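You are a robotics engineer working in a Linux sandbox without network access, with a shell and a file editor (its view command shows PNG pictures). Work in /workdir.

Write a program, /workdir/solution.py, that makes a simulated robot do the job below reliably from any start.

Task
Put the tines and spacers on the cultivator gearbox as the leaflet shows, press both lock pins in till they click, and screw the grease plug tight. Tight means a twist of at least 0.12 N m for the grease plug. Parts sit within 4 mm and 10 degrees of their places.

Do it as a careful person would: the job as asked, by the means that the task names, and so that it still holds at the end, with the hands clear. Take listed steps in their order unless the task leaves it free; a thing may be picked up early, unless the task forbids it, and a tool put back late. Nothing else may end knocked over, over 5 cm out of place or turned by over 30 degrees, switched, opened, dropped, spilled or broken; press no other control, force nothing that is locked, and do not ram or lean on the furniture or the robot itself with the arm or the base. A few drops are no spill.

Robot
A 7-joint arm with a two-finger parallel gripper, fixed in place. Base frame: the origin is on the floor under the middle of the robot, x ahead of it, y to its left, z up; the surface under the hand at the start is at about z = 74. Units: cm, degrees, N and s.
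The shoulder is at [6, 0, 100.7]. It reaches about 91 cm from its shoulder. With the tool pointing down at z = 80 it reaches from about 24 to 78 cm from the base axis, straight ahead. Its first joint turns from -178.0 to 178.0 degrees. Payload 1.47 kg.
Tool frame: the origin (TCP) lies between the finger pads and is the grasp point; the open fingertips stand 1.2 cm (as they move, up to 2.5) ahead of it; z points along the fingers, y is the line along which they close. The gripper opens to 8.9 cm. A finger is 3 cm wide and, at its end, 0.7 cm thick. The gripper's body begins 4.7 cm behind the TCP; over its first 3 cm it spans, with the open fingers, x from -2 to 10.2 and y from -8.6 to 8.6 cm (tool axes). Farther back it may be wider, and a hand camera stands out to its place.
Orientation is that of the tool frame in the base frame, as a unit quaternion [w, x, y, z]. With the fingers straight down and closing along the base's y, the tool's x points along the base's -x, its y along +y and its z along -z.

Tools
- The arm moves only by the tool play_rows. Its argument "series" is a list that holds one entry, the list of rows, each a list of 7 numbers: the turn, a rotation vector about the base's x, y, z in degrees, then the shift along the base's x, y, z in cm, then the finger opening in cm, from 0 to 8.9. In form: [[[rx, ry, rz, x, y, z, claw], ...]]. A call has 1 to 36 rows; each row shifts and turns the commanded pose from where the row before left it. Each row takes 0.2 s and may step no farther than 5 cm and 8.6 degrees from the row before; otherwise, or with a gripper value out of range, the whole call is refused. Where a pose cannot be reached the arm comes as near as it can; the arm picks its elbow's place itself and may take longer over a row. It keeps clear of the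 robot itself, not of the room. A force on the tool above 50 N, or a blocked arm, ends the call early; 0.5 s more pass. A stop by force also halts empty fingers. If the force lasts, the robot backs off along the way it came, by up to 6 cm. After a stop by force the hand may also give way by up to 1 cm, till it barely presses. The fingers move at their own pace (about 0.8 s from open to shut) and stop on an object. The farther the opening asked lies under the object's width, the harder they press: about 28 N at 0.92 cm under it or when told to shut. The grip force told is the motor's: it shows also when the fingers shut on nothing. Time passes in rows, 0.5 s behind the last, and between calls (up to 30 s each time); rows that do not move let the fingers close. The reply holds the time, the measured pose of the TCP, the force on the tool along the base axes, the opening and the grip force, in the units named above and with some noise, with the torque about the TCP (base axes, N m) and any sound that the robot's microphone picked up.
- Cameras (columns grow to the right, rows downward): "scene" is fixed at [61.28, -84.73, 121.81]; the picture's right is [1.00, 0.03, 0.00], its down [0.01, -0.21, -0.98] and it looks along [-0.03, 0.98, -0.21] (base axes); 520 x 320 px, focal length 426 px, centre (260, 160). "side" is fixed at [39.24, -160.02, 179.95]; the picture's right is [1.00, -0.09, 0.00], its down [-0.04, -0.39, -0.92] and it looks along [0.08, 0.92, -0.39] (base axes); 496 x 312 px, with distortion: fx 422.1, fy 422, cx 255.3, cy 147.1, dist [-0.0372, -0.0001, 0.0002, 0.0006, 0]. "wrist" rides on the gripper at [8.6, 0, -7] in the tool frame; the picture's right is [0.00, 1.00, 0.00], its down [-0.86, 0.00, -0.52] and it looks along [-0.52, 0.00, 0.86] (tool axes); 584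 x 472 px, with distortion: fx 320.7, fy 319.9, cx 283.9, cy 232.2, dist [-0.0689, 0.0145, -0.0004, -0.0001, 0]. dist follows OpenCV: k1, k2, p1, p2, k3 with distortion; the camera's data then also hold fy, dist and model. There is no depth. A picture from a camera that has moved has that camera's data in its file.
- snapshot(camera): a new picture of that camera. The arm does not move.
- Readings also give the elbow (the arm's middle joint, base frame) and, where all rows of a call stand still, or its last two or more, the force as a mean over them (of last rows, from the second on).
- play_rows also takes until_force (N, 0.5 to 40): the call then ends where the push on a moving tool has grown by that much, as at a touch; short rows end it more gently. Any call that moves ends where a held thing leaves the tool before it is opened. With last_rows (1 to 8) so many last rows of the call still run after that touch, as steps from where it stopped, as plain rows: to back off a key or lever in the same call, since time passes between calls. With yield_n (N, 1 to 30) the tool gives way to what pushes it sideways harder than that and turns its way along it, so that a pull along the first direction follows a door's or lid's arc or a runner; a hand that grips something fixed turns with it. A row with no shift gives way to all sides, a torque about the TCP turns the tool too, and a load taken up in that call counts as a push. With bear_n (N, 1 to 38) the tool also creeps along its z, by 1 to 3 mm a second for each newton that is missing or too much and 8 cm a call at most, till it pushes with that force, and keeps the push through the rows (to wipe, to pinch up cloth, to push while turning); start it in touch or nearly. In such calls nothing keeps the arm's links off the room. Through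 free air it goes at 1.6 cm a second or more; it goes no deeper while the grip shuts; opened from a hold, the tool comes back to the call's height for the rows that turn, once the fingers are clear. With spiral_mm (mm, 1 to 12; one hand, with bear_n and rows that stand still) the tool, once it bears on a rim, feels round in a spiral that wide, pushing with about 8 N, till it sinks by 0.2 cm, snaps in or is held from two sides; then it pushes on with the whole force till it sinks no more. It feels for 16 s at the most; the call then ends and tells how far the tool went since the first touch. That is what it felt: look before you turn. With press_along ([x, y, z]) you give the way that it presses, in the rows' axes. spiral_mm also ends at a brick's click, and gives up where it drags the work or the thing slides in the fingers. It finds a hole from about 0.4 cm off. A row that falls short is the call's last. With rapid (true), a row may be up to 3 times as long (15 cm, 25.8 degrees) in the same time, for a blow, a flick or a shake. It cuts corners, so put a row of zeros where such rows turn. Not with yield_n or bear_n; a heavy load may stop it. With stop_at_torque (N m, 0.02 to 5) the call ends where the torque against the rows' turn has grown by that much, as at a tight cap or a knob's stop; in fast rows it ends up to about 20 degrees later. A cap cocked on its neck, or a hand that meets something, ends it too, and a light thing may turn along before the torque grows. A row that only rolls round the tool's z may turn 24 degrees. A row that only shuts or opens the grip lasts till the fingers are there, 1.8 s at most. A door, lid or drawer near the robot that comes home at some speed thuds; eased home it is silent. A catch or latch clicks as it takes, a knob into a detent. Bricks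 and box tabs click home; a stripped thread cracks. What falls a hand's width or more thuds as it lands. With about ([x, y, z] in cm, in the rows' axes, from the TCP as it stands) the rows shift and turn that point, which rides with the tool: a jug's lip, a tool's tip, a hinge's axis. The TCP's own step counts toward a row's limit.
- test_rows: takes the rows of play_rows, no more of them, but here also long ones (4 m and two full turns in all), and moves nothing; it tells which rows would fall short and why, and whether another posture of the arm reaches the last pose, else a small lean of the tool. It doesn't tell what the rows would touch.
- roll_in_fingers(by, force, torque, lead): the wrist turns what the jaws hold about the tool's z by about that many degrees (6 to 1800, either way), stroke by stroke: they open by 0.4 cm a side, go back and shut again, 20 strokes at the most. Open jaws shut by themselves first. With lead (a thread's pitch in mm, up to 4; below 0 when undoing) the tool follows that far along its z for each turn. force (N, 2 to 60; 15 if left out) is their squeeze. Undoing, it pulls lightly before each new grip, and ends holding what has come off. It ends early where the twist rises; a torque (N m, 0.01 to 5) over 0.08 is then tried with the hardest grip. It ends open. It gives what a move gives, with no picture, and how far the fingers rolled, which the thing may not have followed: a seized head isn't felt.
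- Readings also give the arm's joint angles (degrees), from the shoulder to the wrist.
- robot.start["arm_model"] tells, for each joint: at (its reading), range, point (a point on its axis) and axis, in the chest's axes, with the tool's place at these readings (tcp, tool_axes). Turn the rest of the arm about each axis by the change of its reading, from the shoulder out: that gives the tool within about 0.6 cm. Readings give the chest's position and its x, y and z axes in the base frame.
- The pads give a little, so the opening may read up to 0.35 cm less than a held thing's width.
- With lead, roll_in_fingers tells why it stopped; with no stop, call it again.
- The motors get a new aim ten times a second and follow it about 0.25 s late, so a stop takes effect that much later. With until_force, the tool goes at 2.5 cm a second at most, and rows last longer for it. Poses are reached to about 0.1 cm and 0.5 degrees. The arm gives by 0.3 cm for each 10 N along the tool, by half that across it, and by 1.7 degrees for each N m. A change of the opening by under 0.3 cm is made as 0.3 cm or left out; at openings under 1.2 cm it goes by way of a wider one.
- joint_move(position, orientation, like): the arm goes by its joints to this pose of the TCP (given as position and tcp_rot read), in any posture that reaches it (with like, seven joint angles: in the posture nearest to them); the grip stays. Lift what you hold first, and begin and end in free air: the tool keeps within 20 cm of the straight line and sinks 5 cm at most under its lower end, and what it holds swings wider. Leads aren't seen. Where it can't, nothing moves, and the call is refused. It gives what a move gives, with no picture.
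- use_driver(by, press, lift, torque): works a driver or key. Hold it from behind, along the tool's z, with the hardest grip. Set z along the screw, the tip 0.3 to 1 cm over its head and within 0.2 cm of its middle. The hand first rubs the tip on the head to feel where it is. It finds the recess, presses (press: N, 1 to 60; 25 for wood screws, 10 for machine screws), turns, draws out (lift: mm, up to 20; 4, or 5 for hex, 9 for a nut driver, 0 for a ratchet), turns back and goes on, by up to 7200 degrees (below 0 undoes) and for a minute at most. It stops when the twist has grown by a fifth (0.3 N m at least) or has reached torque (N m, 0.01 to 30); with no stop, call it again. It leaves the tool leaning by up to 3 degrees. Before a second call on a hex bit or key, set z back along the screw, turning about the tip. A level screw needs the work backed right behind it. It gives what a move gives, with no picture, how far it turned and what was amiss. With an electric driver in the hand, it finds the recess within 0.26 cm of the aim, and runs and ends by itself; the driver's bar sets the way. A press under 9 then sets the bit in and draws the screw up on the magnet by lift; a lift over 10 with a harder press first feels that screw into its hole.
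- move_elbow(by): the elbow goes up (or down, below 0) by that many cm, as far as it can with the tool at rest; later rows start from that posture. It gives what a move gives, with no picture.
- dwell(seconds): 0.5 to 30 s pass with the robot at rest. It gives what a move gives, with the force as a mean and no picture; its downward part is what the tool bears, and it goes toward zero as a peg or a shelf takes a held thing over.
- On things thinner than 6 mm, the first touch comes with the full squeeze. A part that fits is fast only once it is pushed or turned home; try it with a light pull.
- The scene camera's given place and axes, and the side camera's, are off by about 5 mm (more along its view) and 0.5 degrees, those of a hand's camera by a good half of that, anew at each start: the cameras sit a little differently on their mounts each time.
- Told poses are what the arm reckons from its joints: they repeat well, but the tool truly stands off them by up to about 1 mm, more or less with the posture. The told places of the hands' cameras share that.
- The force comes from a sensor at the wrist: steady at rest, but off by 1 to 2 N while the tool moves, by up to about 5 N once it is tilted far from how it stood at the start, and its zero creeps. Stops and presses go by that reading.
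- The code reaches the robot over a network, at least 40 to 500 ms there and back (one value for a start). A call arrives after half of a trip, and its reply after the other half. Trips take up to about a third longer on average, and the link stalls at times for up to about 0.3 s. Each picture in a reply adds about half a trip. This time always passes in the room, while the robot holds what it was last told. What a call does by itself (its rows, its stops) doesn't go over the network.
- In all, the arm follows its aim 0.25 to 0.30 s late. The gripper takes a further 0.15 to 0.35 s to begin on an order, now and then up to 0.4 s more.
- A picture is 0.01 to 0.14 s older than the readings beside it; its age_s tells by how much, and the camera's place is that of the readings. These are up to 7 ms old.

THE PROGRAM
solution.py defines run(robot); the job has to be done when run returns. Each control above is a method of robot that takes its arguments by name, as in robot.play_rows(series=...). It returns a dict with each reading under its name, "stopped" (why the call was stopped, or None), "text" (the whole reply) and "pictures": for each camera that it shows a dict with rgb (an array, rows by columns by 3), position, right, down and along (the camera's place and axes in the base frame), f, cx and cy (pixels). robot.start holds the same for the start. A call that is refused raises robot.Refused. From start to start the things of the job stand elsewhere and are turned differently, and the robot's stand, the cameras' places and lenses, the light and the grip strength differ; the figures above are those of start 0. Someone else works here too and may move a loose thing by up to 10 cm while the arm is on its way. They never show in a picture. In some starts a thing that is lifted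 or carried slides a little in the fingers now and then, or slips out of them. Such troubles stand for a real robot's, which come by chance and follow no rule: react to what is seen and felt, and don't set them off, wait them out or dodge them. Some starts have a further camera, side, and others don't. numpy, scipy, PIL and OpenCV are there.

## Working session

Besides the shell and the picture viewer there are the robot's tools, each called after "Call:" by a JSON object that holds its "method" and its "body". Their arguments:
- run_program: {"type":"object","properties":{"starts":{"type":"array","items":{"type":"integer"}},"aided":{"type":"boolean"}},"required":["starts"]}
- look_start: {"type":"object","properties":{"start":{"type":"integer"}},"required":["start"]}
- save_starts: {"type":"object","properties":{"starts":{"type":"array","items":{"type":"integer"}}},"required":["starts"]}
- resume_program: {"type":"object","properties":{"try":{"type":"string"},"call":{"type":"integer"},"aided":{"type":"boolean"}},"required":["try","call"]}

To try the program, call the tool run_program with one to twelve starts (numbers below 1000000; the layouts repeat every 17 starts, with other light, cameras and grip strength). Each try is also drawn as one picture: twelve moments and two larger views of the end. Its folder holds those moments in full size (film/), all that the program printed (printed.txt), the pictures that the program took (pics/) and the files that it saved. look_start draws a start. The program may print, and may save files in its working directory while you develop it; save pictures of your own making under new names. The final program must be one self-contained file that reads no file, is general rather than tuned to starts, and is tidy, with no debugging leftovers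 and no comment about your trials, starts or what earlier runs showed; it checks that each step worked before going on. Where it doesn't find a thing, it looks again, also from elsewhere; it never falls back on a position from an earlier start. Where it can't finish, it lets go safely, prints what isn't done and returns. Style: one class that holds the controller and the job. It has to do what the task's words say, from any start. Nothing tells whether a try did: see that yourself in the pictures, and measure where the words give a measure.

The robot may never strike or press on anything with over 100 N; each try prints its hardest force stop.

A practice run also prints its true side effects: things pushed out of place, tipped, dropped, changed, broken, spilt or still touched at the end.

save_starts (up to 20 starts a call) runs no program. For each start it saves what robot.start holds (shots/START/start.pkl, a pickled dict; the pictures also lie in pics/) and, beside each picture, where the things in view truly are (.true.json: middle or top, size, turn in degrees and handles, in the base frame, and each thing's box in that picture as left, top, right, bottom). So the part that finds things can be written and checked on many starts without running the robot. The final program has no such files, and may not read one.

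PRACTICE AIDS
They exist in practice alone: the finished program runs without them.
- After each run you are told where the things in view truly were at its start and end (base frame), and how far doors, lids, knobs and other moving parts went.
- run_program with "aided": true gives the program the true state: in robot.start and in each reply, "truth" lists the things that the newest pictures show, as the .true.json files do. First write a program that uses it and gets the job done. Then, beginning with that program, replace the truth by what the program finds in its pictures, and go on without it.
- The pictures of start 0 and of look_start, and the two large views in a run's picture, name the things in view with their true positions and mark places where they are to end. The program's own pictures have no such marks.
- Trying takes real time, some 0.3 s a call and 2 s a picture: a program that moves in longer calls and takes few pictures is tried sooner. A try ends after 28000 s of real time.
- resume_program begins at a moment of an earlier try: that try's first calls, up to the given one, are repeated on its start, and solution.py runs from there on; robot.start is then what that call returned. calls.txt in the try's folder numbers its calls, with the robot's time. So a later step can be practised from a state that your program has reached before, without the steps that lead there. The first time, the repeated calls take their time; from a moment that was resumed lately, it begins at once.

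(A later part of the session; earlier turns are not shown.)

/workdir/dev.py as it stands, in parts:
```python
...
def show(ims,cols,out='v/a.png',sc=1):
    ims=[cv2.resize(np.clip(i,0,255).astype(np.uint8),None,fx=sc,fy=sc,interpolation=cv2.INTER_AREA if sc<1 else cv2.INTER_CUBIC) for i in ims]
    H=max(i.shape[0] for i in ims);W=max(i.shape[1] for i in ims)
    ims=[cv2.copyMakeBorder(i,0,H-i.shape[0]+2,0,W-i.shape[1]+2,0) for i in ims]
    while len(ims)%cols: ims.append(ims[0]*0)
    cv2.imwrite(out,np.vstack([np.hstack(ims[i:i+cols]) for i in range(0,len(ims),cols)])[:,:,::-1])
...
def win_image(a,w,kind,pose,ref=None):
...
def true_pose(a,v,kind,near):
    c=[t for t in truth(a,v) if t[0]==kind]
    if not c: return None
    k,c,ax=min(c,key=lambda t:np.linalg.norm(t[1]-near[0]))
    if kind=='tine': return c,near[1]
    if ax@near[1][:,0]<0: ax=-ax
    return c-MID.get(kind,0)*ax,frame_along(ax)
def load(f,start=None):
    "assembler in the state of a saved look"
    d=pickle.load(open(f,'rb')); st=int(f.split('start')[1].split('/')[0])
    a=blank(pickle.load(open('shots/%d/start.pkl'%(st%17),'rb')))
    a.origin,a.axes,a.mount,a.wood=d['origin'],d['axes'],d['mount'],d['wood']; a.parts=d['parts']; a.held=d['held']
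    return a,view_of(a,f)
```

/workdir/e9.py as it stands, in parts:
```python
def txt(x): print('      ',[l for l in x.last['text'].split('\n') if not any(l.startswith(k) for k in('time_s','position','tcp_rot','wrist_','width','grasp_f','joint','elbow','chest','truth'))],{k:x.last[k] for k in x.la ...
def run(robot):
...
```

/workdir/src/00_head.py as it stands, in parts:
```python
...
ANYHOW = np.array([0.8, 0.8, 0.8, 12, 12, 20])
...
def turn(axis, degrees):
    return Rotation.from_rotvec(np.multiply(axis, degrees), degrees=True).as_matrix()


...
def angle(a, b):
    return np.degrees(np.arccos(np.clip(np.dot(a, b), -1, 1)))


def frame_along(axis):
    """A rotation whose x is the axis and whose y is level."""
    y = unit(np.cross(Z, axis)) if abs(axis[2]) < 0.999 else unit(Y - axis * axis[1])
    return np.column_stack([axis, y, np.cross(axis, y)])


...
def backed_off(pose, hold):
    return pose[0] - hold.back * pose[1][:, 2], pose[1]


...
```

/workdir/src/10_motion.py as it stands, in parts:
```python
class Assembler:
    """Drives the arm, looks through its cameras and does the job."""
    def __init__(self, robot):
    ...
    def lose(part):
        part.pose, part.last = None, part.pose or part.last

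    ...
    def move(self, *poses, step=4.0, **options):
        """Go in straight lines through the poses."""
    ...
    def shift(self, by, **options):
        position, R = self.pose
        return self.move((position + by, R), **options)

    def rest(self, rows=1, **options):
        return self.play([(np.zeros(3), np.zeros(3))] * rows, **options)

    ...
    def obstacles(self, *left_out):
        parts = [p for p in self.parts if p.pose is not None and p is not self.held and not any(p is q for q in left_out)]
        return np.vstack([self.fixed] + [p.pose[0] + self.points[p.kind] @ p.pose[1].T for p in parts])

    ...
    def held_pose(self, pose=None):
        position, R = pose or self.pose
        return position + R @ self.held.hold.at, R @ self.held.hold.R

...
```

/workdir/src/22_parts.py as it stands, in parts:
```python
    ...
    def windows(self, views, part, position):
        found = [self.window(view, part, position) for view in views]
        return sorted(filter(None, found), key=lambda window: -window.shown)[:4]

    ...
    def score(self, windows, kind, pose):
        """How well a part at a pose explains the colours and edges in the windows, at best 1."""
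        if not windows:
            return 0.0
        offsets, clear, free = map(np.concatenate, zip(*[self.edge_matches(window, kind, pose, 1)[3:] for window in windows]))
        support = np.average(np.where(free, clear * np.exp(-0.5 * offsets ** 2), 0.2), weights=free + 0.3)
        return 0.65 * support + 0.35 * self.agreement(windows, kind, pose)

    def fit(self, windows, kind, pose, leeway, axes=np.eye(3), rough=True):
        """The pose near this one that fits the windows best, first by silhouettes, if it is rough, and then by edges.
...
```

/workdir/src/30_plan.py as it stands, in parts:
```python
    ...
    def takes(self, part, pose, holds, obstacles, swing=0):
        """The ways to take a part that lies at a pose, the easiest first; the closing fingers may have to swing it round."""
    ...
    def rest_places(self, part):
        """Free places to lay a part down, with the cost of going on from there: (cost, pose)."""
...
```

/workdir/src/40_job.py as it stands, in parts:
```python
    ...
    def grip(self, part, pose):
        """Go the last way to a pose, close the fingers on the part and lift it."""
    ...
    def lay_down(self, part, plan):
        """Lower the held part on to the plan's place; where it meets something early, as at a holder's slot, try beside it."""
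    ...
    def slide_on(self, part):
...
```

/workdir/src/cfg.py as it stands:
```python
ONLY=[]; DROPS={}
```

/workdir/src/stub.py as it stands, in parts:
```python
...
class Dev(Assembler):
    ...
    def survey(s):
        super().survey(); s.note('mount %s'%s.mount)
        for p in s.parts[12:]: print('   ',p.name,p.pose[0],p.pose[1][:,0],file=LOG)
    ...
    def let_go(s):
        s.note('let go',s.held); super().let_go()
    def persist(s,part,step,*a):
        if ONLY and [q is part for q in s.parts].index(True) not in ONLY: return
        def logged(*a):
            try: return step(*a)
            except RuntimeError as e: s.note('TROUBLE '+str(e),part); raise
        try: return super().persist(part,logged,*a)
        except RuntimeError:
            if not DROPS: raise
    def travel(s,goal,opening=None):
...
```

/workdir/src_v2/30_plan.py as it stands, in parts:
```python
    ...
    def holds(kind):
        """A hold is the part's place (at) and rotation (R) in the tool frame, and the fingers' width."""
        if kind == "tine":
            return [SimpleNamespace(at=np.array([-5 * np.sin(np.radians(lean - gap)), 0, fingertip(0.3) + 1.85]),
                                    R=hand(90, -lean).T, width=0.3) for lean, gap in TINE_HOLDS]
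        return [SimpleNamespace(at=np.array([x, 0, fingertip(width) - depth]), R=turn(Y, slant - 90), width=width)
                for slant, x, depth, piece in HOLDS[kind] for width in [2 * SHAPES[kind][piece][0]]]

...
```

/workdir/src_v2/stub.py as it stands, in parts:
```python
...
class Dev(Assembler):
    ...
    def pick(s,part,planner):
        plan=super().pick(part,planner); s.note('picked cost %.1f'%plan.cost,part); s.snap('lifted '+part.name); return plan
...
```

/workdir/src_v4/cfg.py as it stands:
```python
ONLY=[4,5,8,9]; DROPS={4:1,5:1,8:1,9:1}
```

View /workdir/v/a.png

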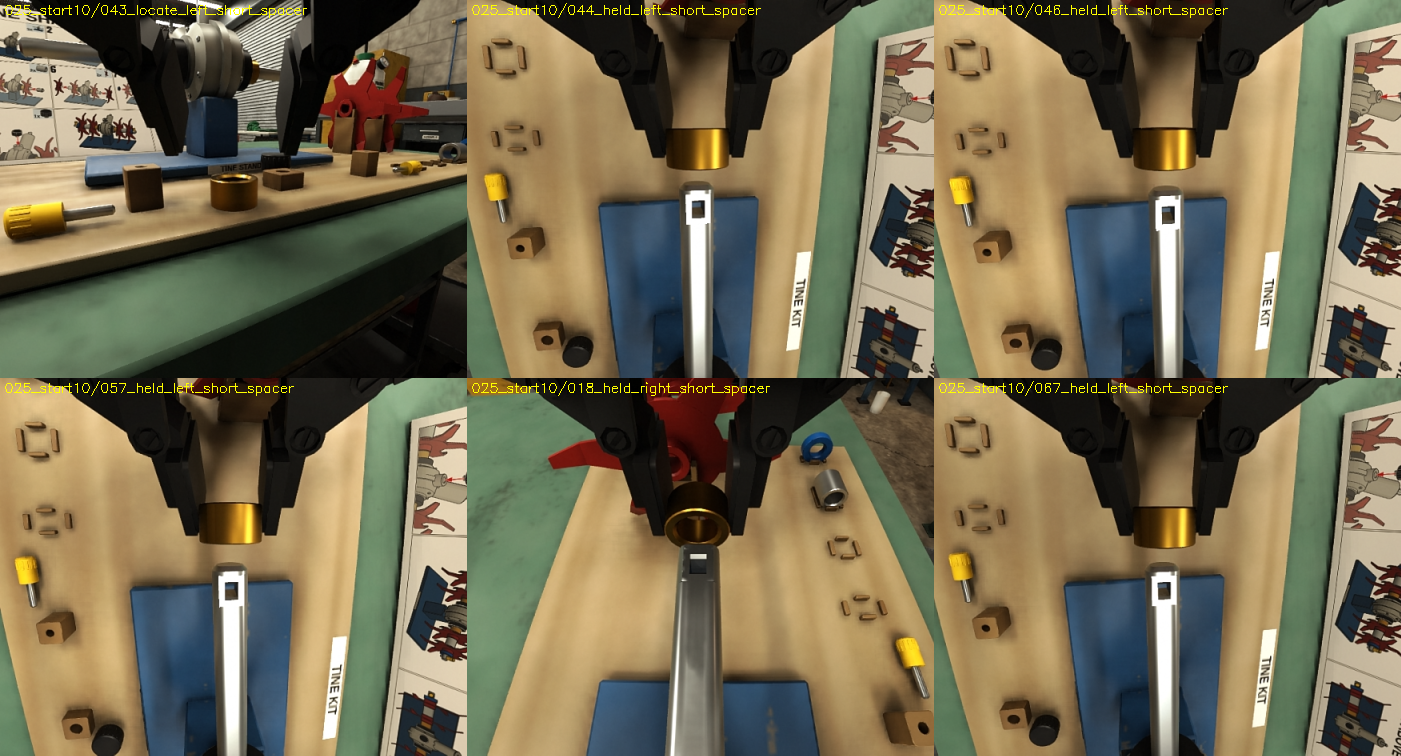

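```bash
cd /workdir; grep -n "snapshot" runs/025_start10/calls.txt | awk '$2>530 && $2<790' ; awk '$2>770 && $2<806' runs/025_start10/calls.txt; cat > src/res.py <<'EOF'

def restore(robot,f,st):
    global LOG
    LOG=open('log.txt','w')
    d=pickle.load(open('/workdir/runs/'+f,'rb')); first=robot.start
    a=Dev.__new__(Dev); Assembler.__init__(a,SimpleNamespace(start=pickle.load(open('/workdir/shots/%d/start.pkl'%st,'rb')))); a.robot=robot; a.reply=first
    a.origin,a.axes,a.mount,a.wood=d['origin'],d['axes'],d['mount'],d['wood']; a.parts=d['parts']; a.held=d['held']
    a.opening=a.held.hold.width-1 if a.held else d['width']; a.opening=max(a.opening,0)
    return a
EOF
cat > src/exp.py <<'EOF'
def run(robot):
    a=restore(robot,'025_start10/057_held_left_short_spacer.pkl',10); p=a.held
    def rep(t):
        q=a.held_pose(); print(t,q[0],q[1][:,0],'F',a.force,'T',a.axes.T@a.reply['wrist_torque'],a.reply['width'],(a.reply['stopped'] or '')[:60])
    def look():
        a.look(); print('   truth',[(t[1],t[2]) for t in a.truth if t[0]==p.kind and t[1][0]<0])
    a.rest(); rep('start'); look()
    for n in range(10):
        a.shift(0.2*X,until_force=6); rep('step')
        if a.reply['stopped']: a.rest(3); rep('rest'); look()
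EOF
./mk.sh src/stub.py src/cfg.py src/res.py src/exp.py
```

```text
244:244 539.6 s snapshot
254:254 570.1 s snapshot
264:264 601.0 s snapshot
275:275 641.7 s snapshot
282:282 650.6 s snapshot
286:286 660.0 s snapshot
289:289 664.0 s snapshot
292:292 669.7 s snapshot
295:295 674.8 s snapshot
298:298 680.5 s snapshot
302:302 693.4 s snapshot
311:311 712.2 s snapshot
321:321 740.4 s snapshot
335:335 775.3 s snapshot
331 771.1 s play_rows
332 772.6 s play_rows
333 773.8 s play_rows
334 774.9 s play_rows
335 775.3 s snapshot
336 776.7 s play_rows
337 777.8 s play_rows
338 780.5 s play_rows
339 782.3 s play_rows
340 799.9 s play_rows
341 801.6 s play_rows
342 803.1 s play_rows
```

Call:
{"method": "resume_program", "body": {"try": "025_start10", "call": 337, "aided": true}}

```text
start 10: the program ran to its end; ended at 765 s after 13 calls; force stops 3, the hardest at 132 N; side effects: cu pin r on the floor; cu gearbox is still touched; picture: runs/026_start10/film.png
truly, at the start (base frame, cm): dust cap middle [11.4, 44.6, 77.3], turned -135.0 degrees; short spacer middle [7.1, 48.8, 76.3], turned -135.0 degrees; star tine middle [15.9, 61.8, 82.7], turned 45.0 degrees; long spacer middle [2.4, 53.6, 76.3], turned -135.0 degrees; star tine middle [9.5, 68.2, 82.7], turned 45.0 degrees; end collar middle [-2.3, 58.2, 76.7], turned -135.0 degrees; dust cap middle [37.5, 18.4, 77.3], turned -135.0 degrees; short spacer middle [41.8, 14.2, 76.3], turned -135.0 degrees; star tine middle [54.8, 22.9, 82.7], turned 45.0 degrees; long spacer middle [46.5, 9.4, 76.3], turned -135.0 degrees; star tine middle [61.1, 16.6, 82.7], turned 45.0 degrees; end collar middle [51.2, 4.8, 76.7], turned -135.0 degrees; lock pin middle [27.3, 25.2, 75.6], turned 5.0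 degrees; grease plug middle [27.3, 32.4, 76.1], turned -98.0 degrees; cultivator gearbox middle [34.7, 41.7, 83.6], turned -45.0 degrees; tine kit board middle [32.2, 39.2, 78.3], turned -45.0 degrees
truly, at the end (base frame, cm): dust cap middle [31.4, 44.0, 85.9], turned -136.0 degrees; short spacer middle [23.2, 38.0, 76.4], turned 94.0 degrees; star tine middle [16.8, 62.8, 82.7], turned -136.0 degrees; star tine middle [10.5, 69.3, 82.7], turned -136.0 degrees; dust cap middle [36.5, 38.7, 85.9], turned 44.0 degrees; star tine middle [54.9, 23.2, 82.7], turned 44.0 degrees; long spacer middle [46.4, 9.8, 76.3], turned -136.0 degrees; star tine middle [61.1, 16.8, 82.7], turned 44.0 degrees; end collar middle [50.9, 5.1, 76.7], turned -136.0 degrees; grease plug middle [27.6, 33.1, 76.1], turned -99.0 degrees; cultivator gearbox middle [35.1, 42.3, 83.6], turned -46.0 degrees; tine kit board middle [32.6, 39.9, 78.3], turned -46.0 degrees; tine leaflet middle [49.4, 66.7, 87.3], turned -42.0 degrees; towel middle [5.9, 91.3, 76.2], its own corners [[-2.0, 95.0, 74.3], [-2.0, 84.1, 74.8], [17.7, 95.2, 74.3], [5.0, 100.4, 76.0]], 25% lying open
start [-17.61  -0.82  12.61] [1.   0.04 0.05] F [-0.14  0.57 -1.2 ] T [ 0.02 -0.15 -0.08] 1.68 
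   truth [(array([-5.48, -9.32,  1.38]), array([-0.66, -0.75,  0.  ]))]
step [-17.42  -0.86  12.62] [1.   0.04 0.05] F [-0.21  0.5  -1.4 ] T [ 0.02 -0.18 -0.08] 1.68 
step [-17.2   -0.8   12.61] [1.   0.04 0.05] F [-0.64  0.35 -1.5 ] T [ 0.05 -0.22 -0.07] 1.68 
step [-16.99  -0.84  12.61] [1.   0.04 0.05] F [-0.71  0.57 -1.2 ] T [ 0.01 -0.2  -0.1 ] 1.68 
step [-16.83  -0.75  12.63] [1.   0.04 0.05] F [-1.34  0.07 -0.6 ] T [ 0.04 -0.14 -0.03] 1.68 
step [-16.6   -0.75  12.66] [1.   0.04 0.05] F [-1.48  0.21 -0.7 ] T [ 0.04 -0.18 -0.06] 1.68 
step [-16.46  -0.78  12.7 ] [1.   0.04 0.05] F [-1.77  0.5  -0.6 ] T [ 0.01 -0.18 -0.09] 1.68 
step [-16.38  -0.85  12.67] [1.   0.04 0.05] F [-3.18  0.64 -0.6 ] T [ 0.02 -0.21 -0.08] 1.68 
step [-16.29  -0.85  12.67] [1.   0.04 0.05] F [-5.09  0.43  0.1 ] T [ 0.01 -0.17 -0.04] 1.68 
step [-16.23  -0.83  12.67] [1.   0.04 0.05] F [-5.73  0.36  0.3 ] T [ 0.04 -0.14 -0.02] 1.68 
step [-15.93  -0.84  12.81] [1.   0.04 0.05] F [-4.46 -0.35  1.8 ] T [ 0.04 -0.11 -0.04] 1.68
```

```bash
cd /workdir; cat > src/exp.py <<'EOF'
class Exp(Dev):
    verbose=False
    def call(s,control,**k):
        r=super().call(control,**k)
        if s.verbose and s.held and ('until_force' in k or 'bear_n' in k):
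            q=s.held_pose(); print('      ',[x for x in k if x!='series'],q[0],q[1][:,0],'F',s.force,'T',s.axes.T@s.reply['wrist_torque'],(r or '')[:50],file=LOG)
            s.tag='dbg'; s.look(); print('            truth',[(t[1],t[2]) for t in s.truth if t[0]==s.held.kind and np.linalg.norm(t[1]-q[0])<2],file=LOG,flush=True)
        return r
def run(robot):
    global LOG
    LOG=open('log.txt','w')
    a=Exp(robot); a.survey(); p=a.parts[3]
    for q in a.parts[12:]: pass
    ob=a.obstacles(p); takes=a.takes(p,p.pose,a.holds[p.kind],ob)
    plan=a.plan(p,takes,[(0,(np.array([-18.,-13,0.83]),frame_along(-Z)))],ob) 
    plan=a.plan(p,takes,[(0,(np.array([-5.,-14,0.83]),frame_along(-Z)))],ob) 
    a.travel(backed_off(plan.take.pick,plan.take.hold),plan.take.opening); p.hold=plan.take.hold
    a.grip(p,plan.take.pick); a.lay_down(p,plan); a.verbose=True
    try: a.slide_on(p)
    except RuntimeError as e: print(e)
EOF
./mk.sh src/stub.py src/cfg.py src/exp.py
```

```text
(no output)
```

Call:
{"method": "run_program", "body": {"starts": [27], "aided": true}}

```text
start 27: the program crashed; ended at 27 s after 16 calls; force stops 0; side effects: none; picture: runs/027_start27/film.png
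truly, at the start (base frame, cm): dust cap middle [11.3, 44.6, 77.3], turned -135.0 degrees; star tine middle [15.8, 61.8, 82.7], turned 45.0 degrees; star tine middle [9.5, 68.2, 82.7], turned 45.0 degrees; dust cap middle [37.5, 18.5, 77.3], turned -135.0 degrees; short spacer middle [41.8, 14.2, 76.3], turned -135.0 degrees; star tine middle [54.7, 23.0, 82.7], turned 45.0 degrees; long spacer middle [46.5, 9.5, 76.3], turned -135.0 degrees; star tine middle [61.1, 16.6, 82.7], turned 45.0 degrees; end collar middle [51.2, 4.8, 76.7], turned -135.0 degrees; lock pin middle [27.3, 25.2, 75.6], turned 5.0 degrees; grease plug middle [27.3, 32.4, 76.1], turned -98.0 degrees; cultivator gearbox middle [34.6, 41.7, 83.6], turned -45.0 degrees
truly, at the end (base frame, cm): dust cap middle [11.3, 44.6, 77.3], turned -135.0 degrees; short spacer middle [7.1, 48.8, 76.3], turned -135.0 degrees; star tine middle [15.8, 61.8, 82.7], turned 45.0 degrees; star tine middle [9.5, 68.2, 82.7], turned 45.0 degrees; dust cap middle [37.5, 18.5, 77.3], turned -135.0 degrees; short spacer middle [41.8, 14.2, 76.3], turned -135.0 degrees; star tine middle [54.7, 23.0, 82.7], turned 45.0 degrees; long spacer middle [46.5, 9.5, 76.3], turned -135.0 degrees; star tine middle [61.1, 16.6, 82.7], turned 45.0 degrees; end collar middle [51.2, 4.8, 76.7], turned -135.0 degrees; lock pin middle [19.2, 34.4, 75.6], turned 87.0 degrees; lock pin middle [27.3, 25.2, 75.6], turned 5.0 degrees; grease plug middle [27.3, 32.4, 76.1], turned -98.0 degrees; cultivator gearbox middle [34.6, 41.7, 83.6], turned -45.0 degrees; tine kit board middle [32.2, 39.3, 78.3], turned -45.0 degrees
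Traceback (most recent call last):
  File "solution.py", line 1570, in run
    a.travel(backed_off(plan.take.pick,plan.take.hold),plan.take.opening); p.hold=plan.take.hold
                        ^^^^^^^^^
AttributeError: 'NoneType' object has no attribute 'take'
```

```bash
cd /workdir; cat runs/027_start27/log.txt | cut -c1-220
```

```text
    sightings 18 [33.52 40.74 75.  ] -44.8640743798257
  26  mount [-0.25  0.17 -0.2  -0.07 -0.15 -0.2 ] c [12.35 -7.9  24.99] l23 h-2 w 8.87 j [ 39 145  19  45  75]
    right lock pin [  5.7  -14.72   0.63] [ 0.78 -0.63  0.  ]
    left lock pin [ -4.93 -13.9    0.63] [-0.78 -0.63  0.  ]
    grease plug [  1.41 -10.31   1.55] [ 0.  0. -1.]
```

```bash
cd /workdir; python - <<'EOF'
s=open('src/exp.py').read()
s=s.replace("    for q in a.parts[12:]: pass\n","    for q in a.parts[12:]: a.persist(q,a.fetch,True)\n")
s=s.replace("""    plan=a.plan(p,takes,[(0,(np.array([-18.,-13,0.83]),frame_along(-Z)))],ob) 
    plan=a.plan(p,takes,[(0,(np.array([-5.,-14,0.83]),frame_along(-Z)))],ob) 
""","""    plan=a.plan(p,takes,[q for q in a.rest_places(p) if abs(q[1][1][2,0])>0.9],ob); print(plan.place)
""")
open('src/exp.py','w').write(s)
EOF
./mk.sh src/stub.py src/cfg.py src/exp.py; export OMP_NUM_THREADS=1; cat > t40.py <<'EOF'
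from dev import *
a,v=load('runs/025_start10/019_locate_left_short_spacer.pkl'); p=a.parts[3]
ob=a.obstacles(p); takes=a.takes(p,p.pose,a.holds[p.kind],ob)
pl=[q for q in a.rest_places(p) if abs(q[1][1][2,0])>0.9]; print([(round(c,1),q[0]) for c,q in pl])
for t in takes: print(round(t.cost,1),angle(t.hold.R[:,0],Z).round(),angle(-t.pick[1][:,2],Z).round())
plan=a.plan(p,takes,pl,ob); print(plan and plan.place)
EOF
python t40.py
```

```text
[(np.float64(1.0), array([ -5.  , -14.  ,   0.83])), (np.float64(1.0), array([  5.  , -14.  ,   0.83]))]
0.9 90.0 0.0
0.9 90.0 0.0
1.4 90.0 0.0
1.4 90.0 0.0
2.4 90.0 0.0
2.4 90.0 0.0
2.4 90.0 0.0
2.4 90.0 0.0
2.6 65.0 25.0
2.6 65.0 25.0
2.9 65.0 25.0
2.9 65.0 25.0
None
```

```bash
cd /workdir; python - <<'EOF'
s=open('src/exp.py').read()
i=s.index("    plan=a.plan(p,takes,[q"); j=s.index("    try: a.slide_on")
s=s[:i]+"""    take=takes[8]
    for z in np.arange(0.9,6,0.3):
        plan=a.plan(p,[take],[(0,(np.array([-5.,-14,z]),turn(Z,h)@turn(Y,75))) for h in range(0,360,30)],ob)
        if plan: break
    print(plan.place)
    a.travel(backed_off(plan.take.pick,plan.take.hold),plan.take.opening); p.hold=plan.take.hold
    a.grip(p,plan.take.pick); a.travel((plan.put[0]+3*Z,plan.put[1])); a.move(plan.put); a.let_go(); a.lose(p); p.moves=1; a.verbose=True
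"""+s[j:]
open('src/exp.py','w').write(s)
EOF
./mk.sh src/stub.py src/cfg.py src/exp.py; export OMP_NUM_THREADS=1; cat >> t40.py <<'EOF'
for z in np.arange(0.9,6,0.3):
    plan=a.plan(p,[takes[8]],[(0,(np.array([-5.,-14,z]),turn(Z,h)@turn(Y,75))) for h in range(0,360,30)],ob)
    if plan: break
print(plan.place)
EOF
python t40.py | tail -3
```

```text
(array([ -5., -14.,   3.]), array([[-0.13,  0.87, -0.48],
       [-0.22, -0.5 , -0.84],
       [-0.97,  0.  ,  0.26]]))
```

Call:
{"method": "run_program", "body": {"starts": [27], "aided": true}}

```text
start 27: the program ran to its end; ended at 309 s after 145 calls; force stops 0; side effects: cu short l is still touched; cu inner l is still touched; picture: runs/028_start27/film.png
truly, at the start (base frame, cm): dust cap middle [11.3, 44.6, 77.3], turned -135.0 degrees; star tine middle [15.8, 61.8, 82.7], turned 45.0 degrees; star tine middle [9.5, 68.2, 82.7], turned 45.0 degrees; dust cap middle [37.5, 18.5, 77.3], turned -135.0 degrees; short spacer middle [41.8, 14.2, 76.3], turned -135.0 degrees; star tine middle [54.7, 23.0, 82.7], turned 45.0 degrees; long spacer middle [46.5, 9.5, 76.3], turned -135.0 degrees; star tine middle [61.1, 16.6, 82.7], turned 45.0 degrees; end collar middle [51.2, 4.8, 76.7], turned -135.0 degrees; lock pin middle [27.3, 25.2, 75.6], turned 5.0 degrees; grease plug middle [27.3, 32.4, 76.1], turned -98.0 degrees; cultivator gearbox middle [34.6, 41.7, 83.6], turned -45.0 degrees
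truly, at the end (base frame, cm): dust cap middle [11.4, 44.6, 77.3], turned -135.0 degrees; short spacer middle [20.9, 53.8, 85.9], turned 43.0 degrees; star tine middle [15.9, 61.7, 82.8], turned -133.0 degrees; star tine middle [9.5, 68.2, 82.7], turned 45.0 degrees; dust cap middle [37.6, 18.4, 77.3], turned -135.0 degrees; star tine middle [54.8, 22.9, 82.7], turned 45.0 degrees; star tine middle [61.2, 16.6, 82.7], turned 45.0 degrees; end collar middle [51.2, 4.8, 76.7], turned -135.0 degrees; lock pin middle [13.5, 39.9, 75.7], turned 45.0 degrees; grease plug middle [27.3, 32.3, 76.1], turned -98.0 degrees; cultivator gearbox middle [34.7, 41.7, 83.6], turned -45.0 degrees; tine kit board middle [32.2, 39.2, 78.3], turned -45.0 degrees; tine leaflet middle [49.4, 66.7, 87.3], turned -42.0 degrees; towel middle [5.9, 91.3, 76.2], its own corners [[-2.1, 95.0, 74.3], [-2.1, 84.1, 74.8], [17.7, 95.3, 74.3], [5.0, 100.4, 76.0]], 25% lying open
(array([ -5., -14.,   3.]), array([[-0.13,  0.87, -0.48],
       [-0.22, -0.5 , -0.84],
       [-0.97,  0.  ,  0.26]]))
it does not go in
```

```bash
cd /workdir; tail -n +18 runs/028_start27/log.txt | cut -c1-220
```

```text
    plan left lock pin True 0.8/1.8 w1.3 o2.9 sl45 sw0 [-15.55   0.    14.05]
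    plan grease plug True 0.4/0.6 w2.5 o4.1 sl0 sw0 [ 0.    0.   17.55]
 154 left short spacer let go c [ -4.95 -13.98   2.98] l50 h-120 w 2.69 j [ 30 155 -87  52 -26]
 157 left short spacer search c [ -7.54 -18.44   6.12] l50 h-120 w 3.67 j [ 34 157 -76  51 -31]
 179 left short spacer #15 examined [ -5.1 -14.2   0.8] (array([ -5.17, -14.17,   0.8 ]), array([ 0., -0., -1.])) err mm[-1  0  0] tilt 180/180 c [ -6.46 -14.15  10.18] l0 h180 w 8.87 j [ 17 146   4  41 -68]
    plan left short spacer True 2.8/4.7 w2.7 o3.7 sl45 sw0 [-5.  0. 11.]
 187 left short spacer #16 located [0.1 0.3 0. ] err mm[1 3 0] tilt 180/180 c [ -6.42 -17.5    5.78] l45 h-111 w 3.71 j [ 35 162 -86  36 -37]
 205 left short spacer #17 held err mm[-1  0 -3] tilt 90/90 CHANGED [ 0.33  0.   -0.31] [-0.  2.  0.] err mm[-1 -1  1] tilt 88/90 c [-18.25  -0.19  11.49] l46 h-4 w 2.69 j [ 25  71 -50 100 156]
       ['until_force'] [-17.73  -0.1   11.1 ] [1. 0. 0.] F [-2.9  -0.77 -0.1 ] T [ 0.15 -0.09  0.04] stopped in row 6: the force on the tool changed by
            truth [(array([-17.59,   0.07,  11.  ]), array([-0.99, -0.14, -0.03]))]
       ['until_force'] [-17.7   -0.04  11.11] [1. 0. 0.] F [-3.89 -1.05 -0.4 ] T [ 0.18 -0.15  0.04] stopped in row 4: the force on the tool changed by
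            truth [(array([-17.59,   0.07,  11.  ]), array([-0.99, -0.14, -0.03]))]
 236  STOP stopped in row 30: it sank and bears again, or is held from two sides; the commanded pose is now the measured one F[-1.7 -1.8  0.8] c [-17.2    0.17  10.94] l46 h-5 w 2.69 j [ 23  71 -49 100 155]
       ['bear_n', 'spiral_mm', 'press_along'] [-17.2    0.17  10.94] [ 1.   -0.03  0.04] F [-1.7  -1.83  0.8 ] T [ 0.16 -0.03  0.12] stopped in row 30: it sank and bears again, or is 
            truth [(array([-17.09,   0.28,  10.8 ]), array([-1.  ,  0.05,  0.  ]))]
       ['until_force'] [-17.18   0.11  10.92] [ 1.   -0.03  0.04] F [-2.27 -2.54  0.4 ] T [ 0.17 -0.09  0.09] stopped in row 5: the force on the tool changed by
            truth [(array([-17.02,   0.21,  10.9 ]), array([-1.  ,  0.05,  0.  ]))]
 245 left short spacer #22 held err mm[-1 -1  1] tilt 90/92 c [-18.24   0.02  11.05] l44 h-4 w 2.69 j [ 24  73 -49  97 156]
       ['until_force'] [-17.61  -0.05  11.02] [ 1.   -0.    0.01] F [-3.47 -0.77 -0.4 ] T [ 0.16 -0.13  0.03] stopped in row 8: the force on the tool changed by
            truth [(array([-17.52,   0.14,  10.9 ]), array([-0.99, -0.1 , -0.03]))]
       ['until_force'] [-17.58  -0.06  11.04] [ 1.   -0.    0.01] F [-4.38  0.01 -0.9 ] T [ 0.12 -0.21 -0.06] stopped in row 4: the force on the tool changed by
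            truth [(array([-17.45,   0.07,  10.9 ]), array([-0.99, -0.1 , -0.03]))]
 272  STOP stopped in row 30: it sank and bears again, or is held from two sides; the commanded pose is now the measured one F[-3.5 -1.1 -0.1] c [-17.06   0.01  11.05] l46 h-4 w 2.69 j [ 22  69 -47 101 153]
       ['bear_n', 'spiral_mm', 'press_along'] [-17.06   0.01  11.05] [ 1.   -0.03  0.05] F [-3.47 -1.05 -0.1 ] T [ 0.18 -0.11  0.08] stopped in row 30: it sank and bears again, or is 
            truth [(array([-16.95,   0.14,  11.  ]), array([-0.99,  0.12,  0.02]))]
       ['until_force'] [-17.02  -0.04  11.09] [ 1.   -0.04  0.05] F [-4.59  0.65 -1.  ] T [ 0.11 -0.21 -0.09] stopped in row 4: the force on the tool changed by
            truth [(array([-16.95,   0.14,  11.  ]), array([-0.99,  0.14,  0.02]))]
 281 left short spacer #27 held err mm[-1 -1  2] tilt 90/91 c [-18.26  -0.04  10.93] l44 h-4 w 2.69 j [ 22  73 -48  97 155]
       ['until_force'] [-17.55   0.01  10.99] [1.   0.   0.01] F [-2.62 -1.05 -0.2 ] T [ 0.15 -0.08  0.06] stopped in row 7: the force on the tool changed by
            truth [(array([-17.44,   0.21,  10.9 ]), array([-1.  , -0.07, -0.02]))]
       ['until_force'] [-17.48  -0.03  11.06] [ 1.   -0.    0.01] F [-3.61 -1.62 -0.7 ] T [ 0.16 -0.14  0.08] stopped in row 4: the force on the tool changed by
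            truth [(array([-17.37,   0.14,  11.  ]), array([-1.  , -0.05, -0.02]))]
 303  STOP stopped in row 30: it sank and bears again, or is held from two sides; the commanded pose is now the measured one F[-2.1 -1.5  0.6] c [-17.22   0.27  10.94] l45 h-5 w 2.69 j [ 20  71 -47  98 154]
       ['bear_n', 'spiral_mm', 'press_along'] [-17.22   0.27  10.94] [ 1.   -0.02  0.03] F [-2.05 -1.48  0.6 ] T [ 0.18 -0.    0.1 ] stopped in row 30: it sank and bears again, or is 
            truth [(array([-17.16,   0.35,  10.8 ]), array([-1.  ,  0.05,  0.  ]))]
       ['until_force'] [-17.19   0.13  10.95] [ 1.   -0.02  0.03] F [-2.27 -2.54  2.3 ] T [0.16 0.16 0.19] stopped in row 4: the force on the tool changed by
            truth [(array([-17.09,   0.28,  10.9 ]), array([-1.  ,  0.05,  0.02]))]
```

```bash
cd /workdir; ls runs/028_start27/film | head -30; python -c "
from PIL import Image
import glob
f=sorted(glob.glob('runs/028_start27/film/*'))
for x in f: print(x,Image.open(x).size)
"
```

```text
00_0s.png
01_16s.png
02_27s.png
03_72s.png
04_99s.png
05_117s.png
06_134s.png
07_162s.png
08_192s.png
09_236s.png
10_272s.png
11_309s.png
runs/028_start27/film/00_0s.png (640, 400)
runs/028_start27/film/01_16s.png (640, 400)
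runs/028_start27/film/02_27s.png (640, 400)
runs/028_start27/film/03_72s.png (640, 400)
runs/028_start27/film/04_99s.png (640, 400)
runs/028_start27/film/05_117s.png (640, 400)
runs/028_start27/film/06_134s.png (640, 400)
runs/028_start27/film/07_162s.png (640, 400)
runs/028_start27/film/08_192s.png (640, 400)
runs/028_start27/film/09_236s.png (640, 400)
runs/028_start27/film/10_272s.png (640, 400)
runs/028_start27/film/11_309s.png (640, 400)
```

View /workdir/runs/028_start27/film.png

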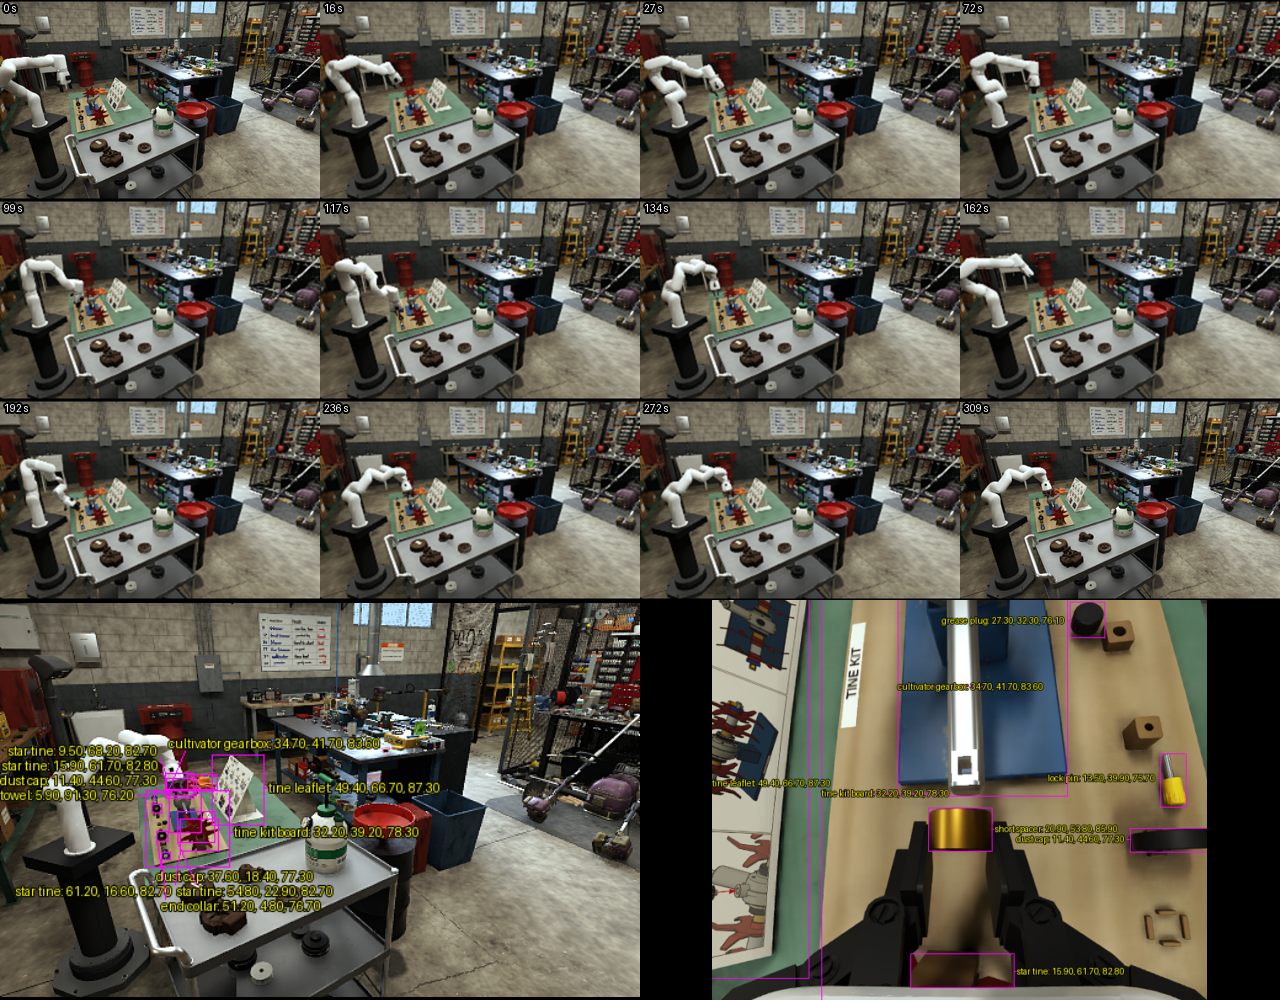

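```bash
cd /workdir; export OMP_NUM_THREADS=1; grep -h "plug #" runs/025_start1[1456]/log.txt | cut -c1-140; cat > t41.py <<'EOF'
from dev import *
ims=[]
for f in sorted(glob.glob('runs/025_start12/*grease_plug.pkl')):
    a,v=load(f); p=a.parts[14]; q=a.held_pose() if a.held else p.pose
    w=a.windows([v],p,q[0]); t=true_pose(a,v,p.kind,q); fit=a.fit(w,p.kind,q,ANYHOW)
    print(f,q[0],q[1][:,0],'true',t[0],[x[3]['tilt'] for x in v.d['truth'] if x[0]==p.kind],[x[3]['yaw'] for x in v.d['truth'] if x[0]==p.kind],'score',a.score(w,p.kind,q),a.score(w,p.kind,t),'fit',fit[0],a.score(w,p.kind,fit))
    ims.append(win_image(a,w[0],p.kind,q,t))
show(ims,2,sc=1.6)
EOF
python t41.py
```

```text
 647 grease plug #45 located [0. 0. 0.] err mm[0 0 0] tilt 180/0 c [  9.02 -16.79   7.64] l18 h140 w 4.07 j [  2 148 -15  52 -32]
 657 grease plug #46 held err mm[-1  1  1] tilt 180/0 c [ 0.02 -0.02 18.5 ] l18 h90 w 2.47 j [ 3 92  2 86 10]
 650 grease plug #55 located [ 0.1 -0.   0. ] err mm[0 0 0] tilt 180/0 c [ 13.48 -17.5    7.5 ] l0 h-170 w 4.05 j [  10  125   -4   41 -114]
 660 grease plug #56 held err mm[0 1 0] tilt 180/0 c [-0.02  0.03 18.58] l0 h-170 w 2.48 j [ 14  72  -8  74 -96]
 928 grease plug #61 located [-0.   0.1  0. ] err mm[ 1 -1  0] tilt 180/0 c [ 12.9  -16.6    7.58] l0 h-20 w 4.03 j [-21 119  10  44  76]
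 941 grease plug #62 held err mm[1 0 0] tilt 180/1 c [ 0.02  0.1  18.56] l0 h10 w 2.47 j [-13  76   8  73  67]
 656 grease plug #52 located [ 0. -0.  0.] err mm[0 1 0] tilt 180/0 c [ 15.05 -16.76   7.61] l0 h40 w 4.07 j [-42 138   6  38  37]
 666 grease plug #53 held err mm[2 1 1] tilt 180/0 c [-0.1   0.05 18.56] l0 h10 w 2.48 j [-36  87  17  70  78]
runs/025_start12/019_locate_grease_plug.pkl [  3.96 -11.33   1.23] [-0.95 -0.32  0.  ] true [  4.25 -11.31   1.19] [90] [63.0] score 0.6647454135731038 0.38509961365029005 fit [  3.97 -11.29   1.26] 0.7544890518453813
runs/025_start12/020_held_grease_plug.pkl [ -4.93 -13.9    4.26] [-1. -0.  0.] true [ -4.71 -13.92   4.19] [90] [45.0] score 0.4853336737144843 0.27141249659520095 fit [ -4.88 -13.9    4.2 ] 0.5161149318353908
runs/025_start12/021_locate_grease_plug.pkl [ -5.   -14.     1.26] [-1.  0.  0.] true [ -4.86 -14.06   1.19] [90] [45.0] score 0.5452021268650228 0.5024072117485334 fit [ -5.04 -14.05   1.19] 0.7359408073027685
runs/025_start12/054_locate_grease_plug.pkl [ -5.08 -14.05   1.26] [-1. -0.  0.] true [ -4.86 -14.06   1.19] [90] [45.0] score 0.6779017927785822 0.4762710351677246 fit [ -5.1  -14.05   1.32] 0.8528610003712468
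runs/025_start12/055_held_grease_plug.pkl [-0.01 -0.02 18.64] [ 0.  0. -1.] true [ 0.15  0.01 19.04] [0] [109.0] score 0.012367372723392889 -0.017212319230047374 fit [-0.22 -1.09 18.49] 0.05149965836266231
runs/025_start12/056_held_grease_plug.pkl [-0.03  0.01 17.96] [ 0.  0. -1.] true [ -2.13 -52.34 -69.08] [43] [78.0] score 0.14187817569026004 0.4885007603815107 fit [ 0.    1.31 18.32] 0.2071906754843831
```

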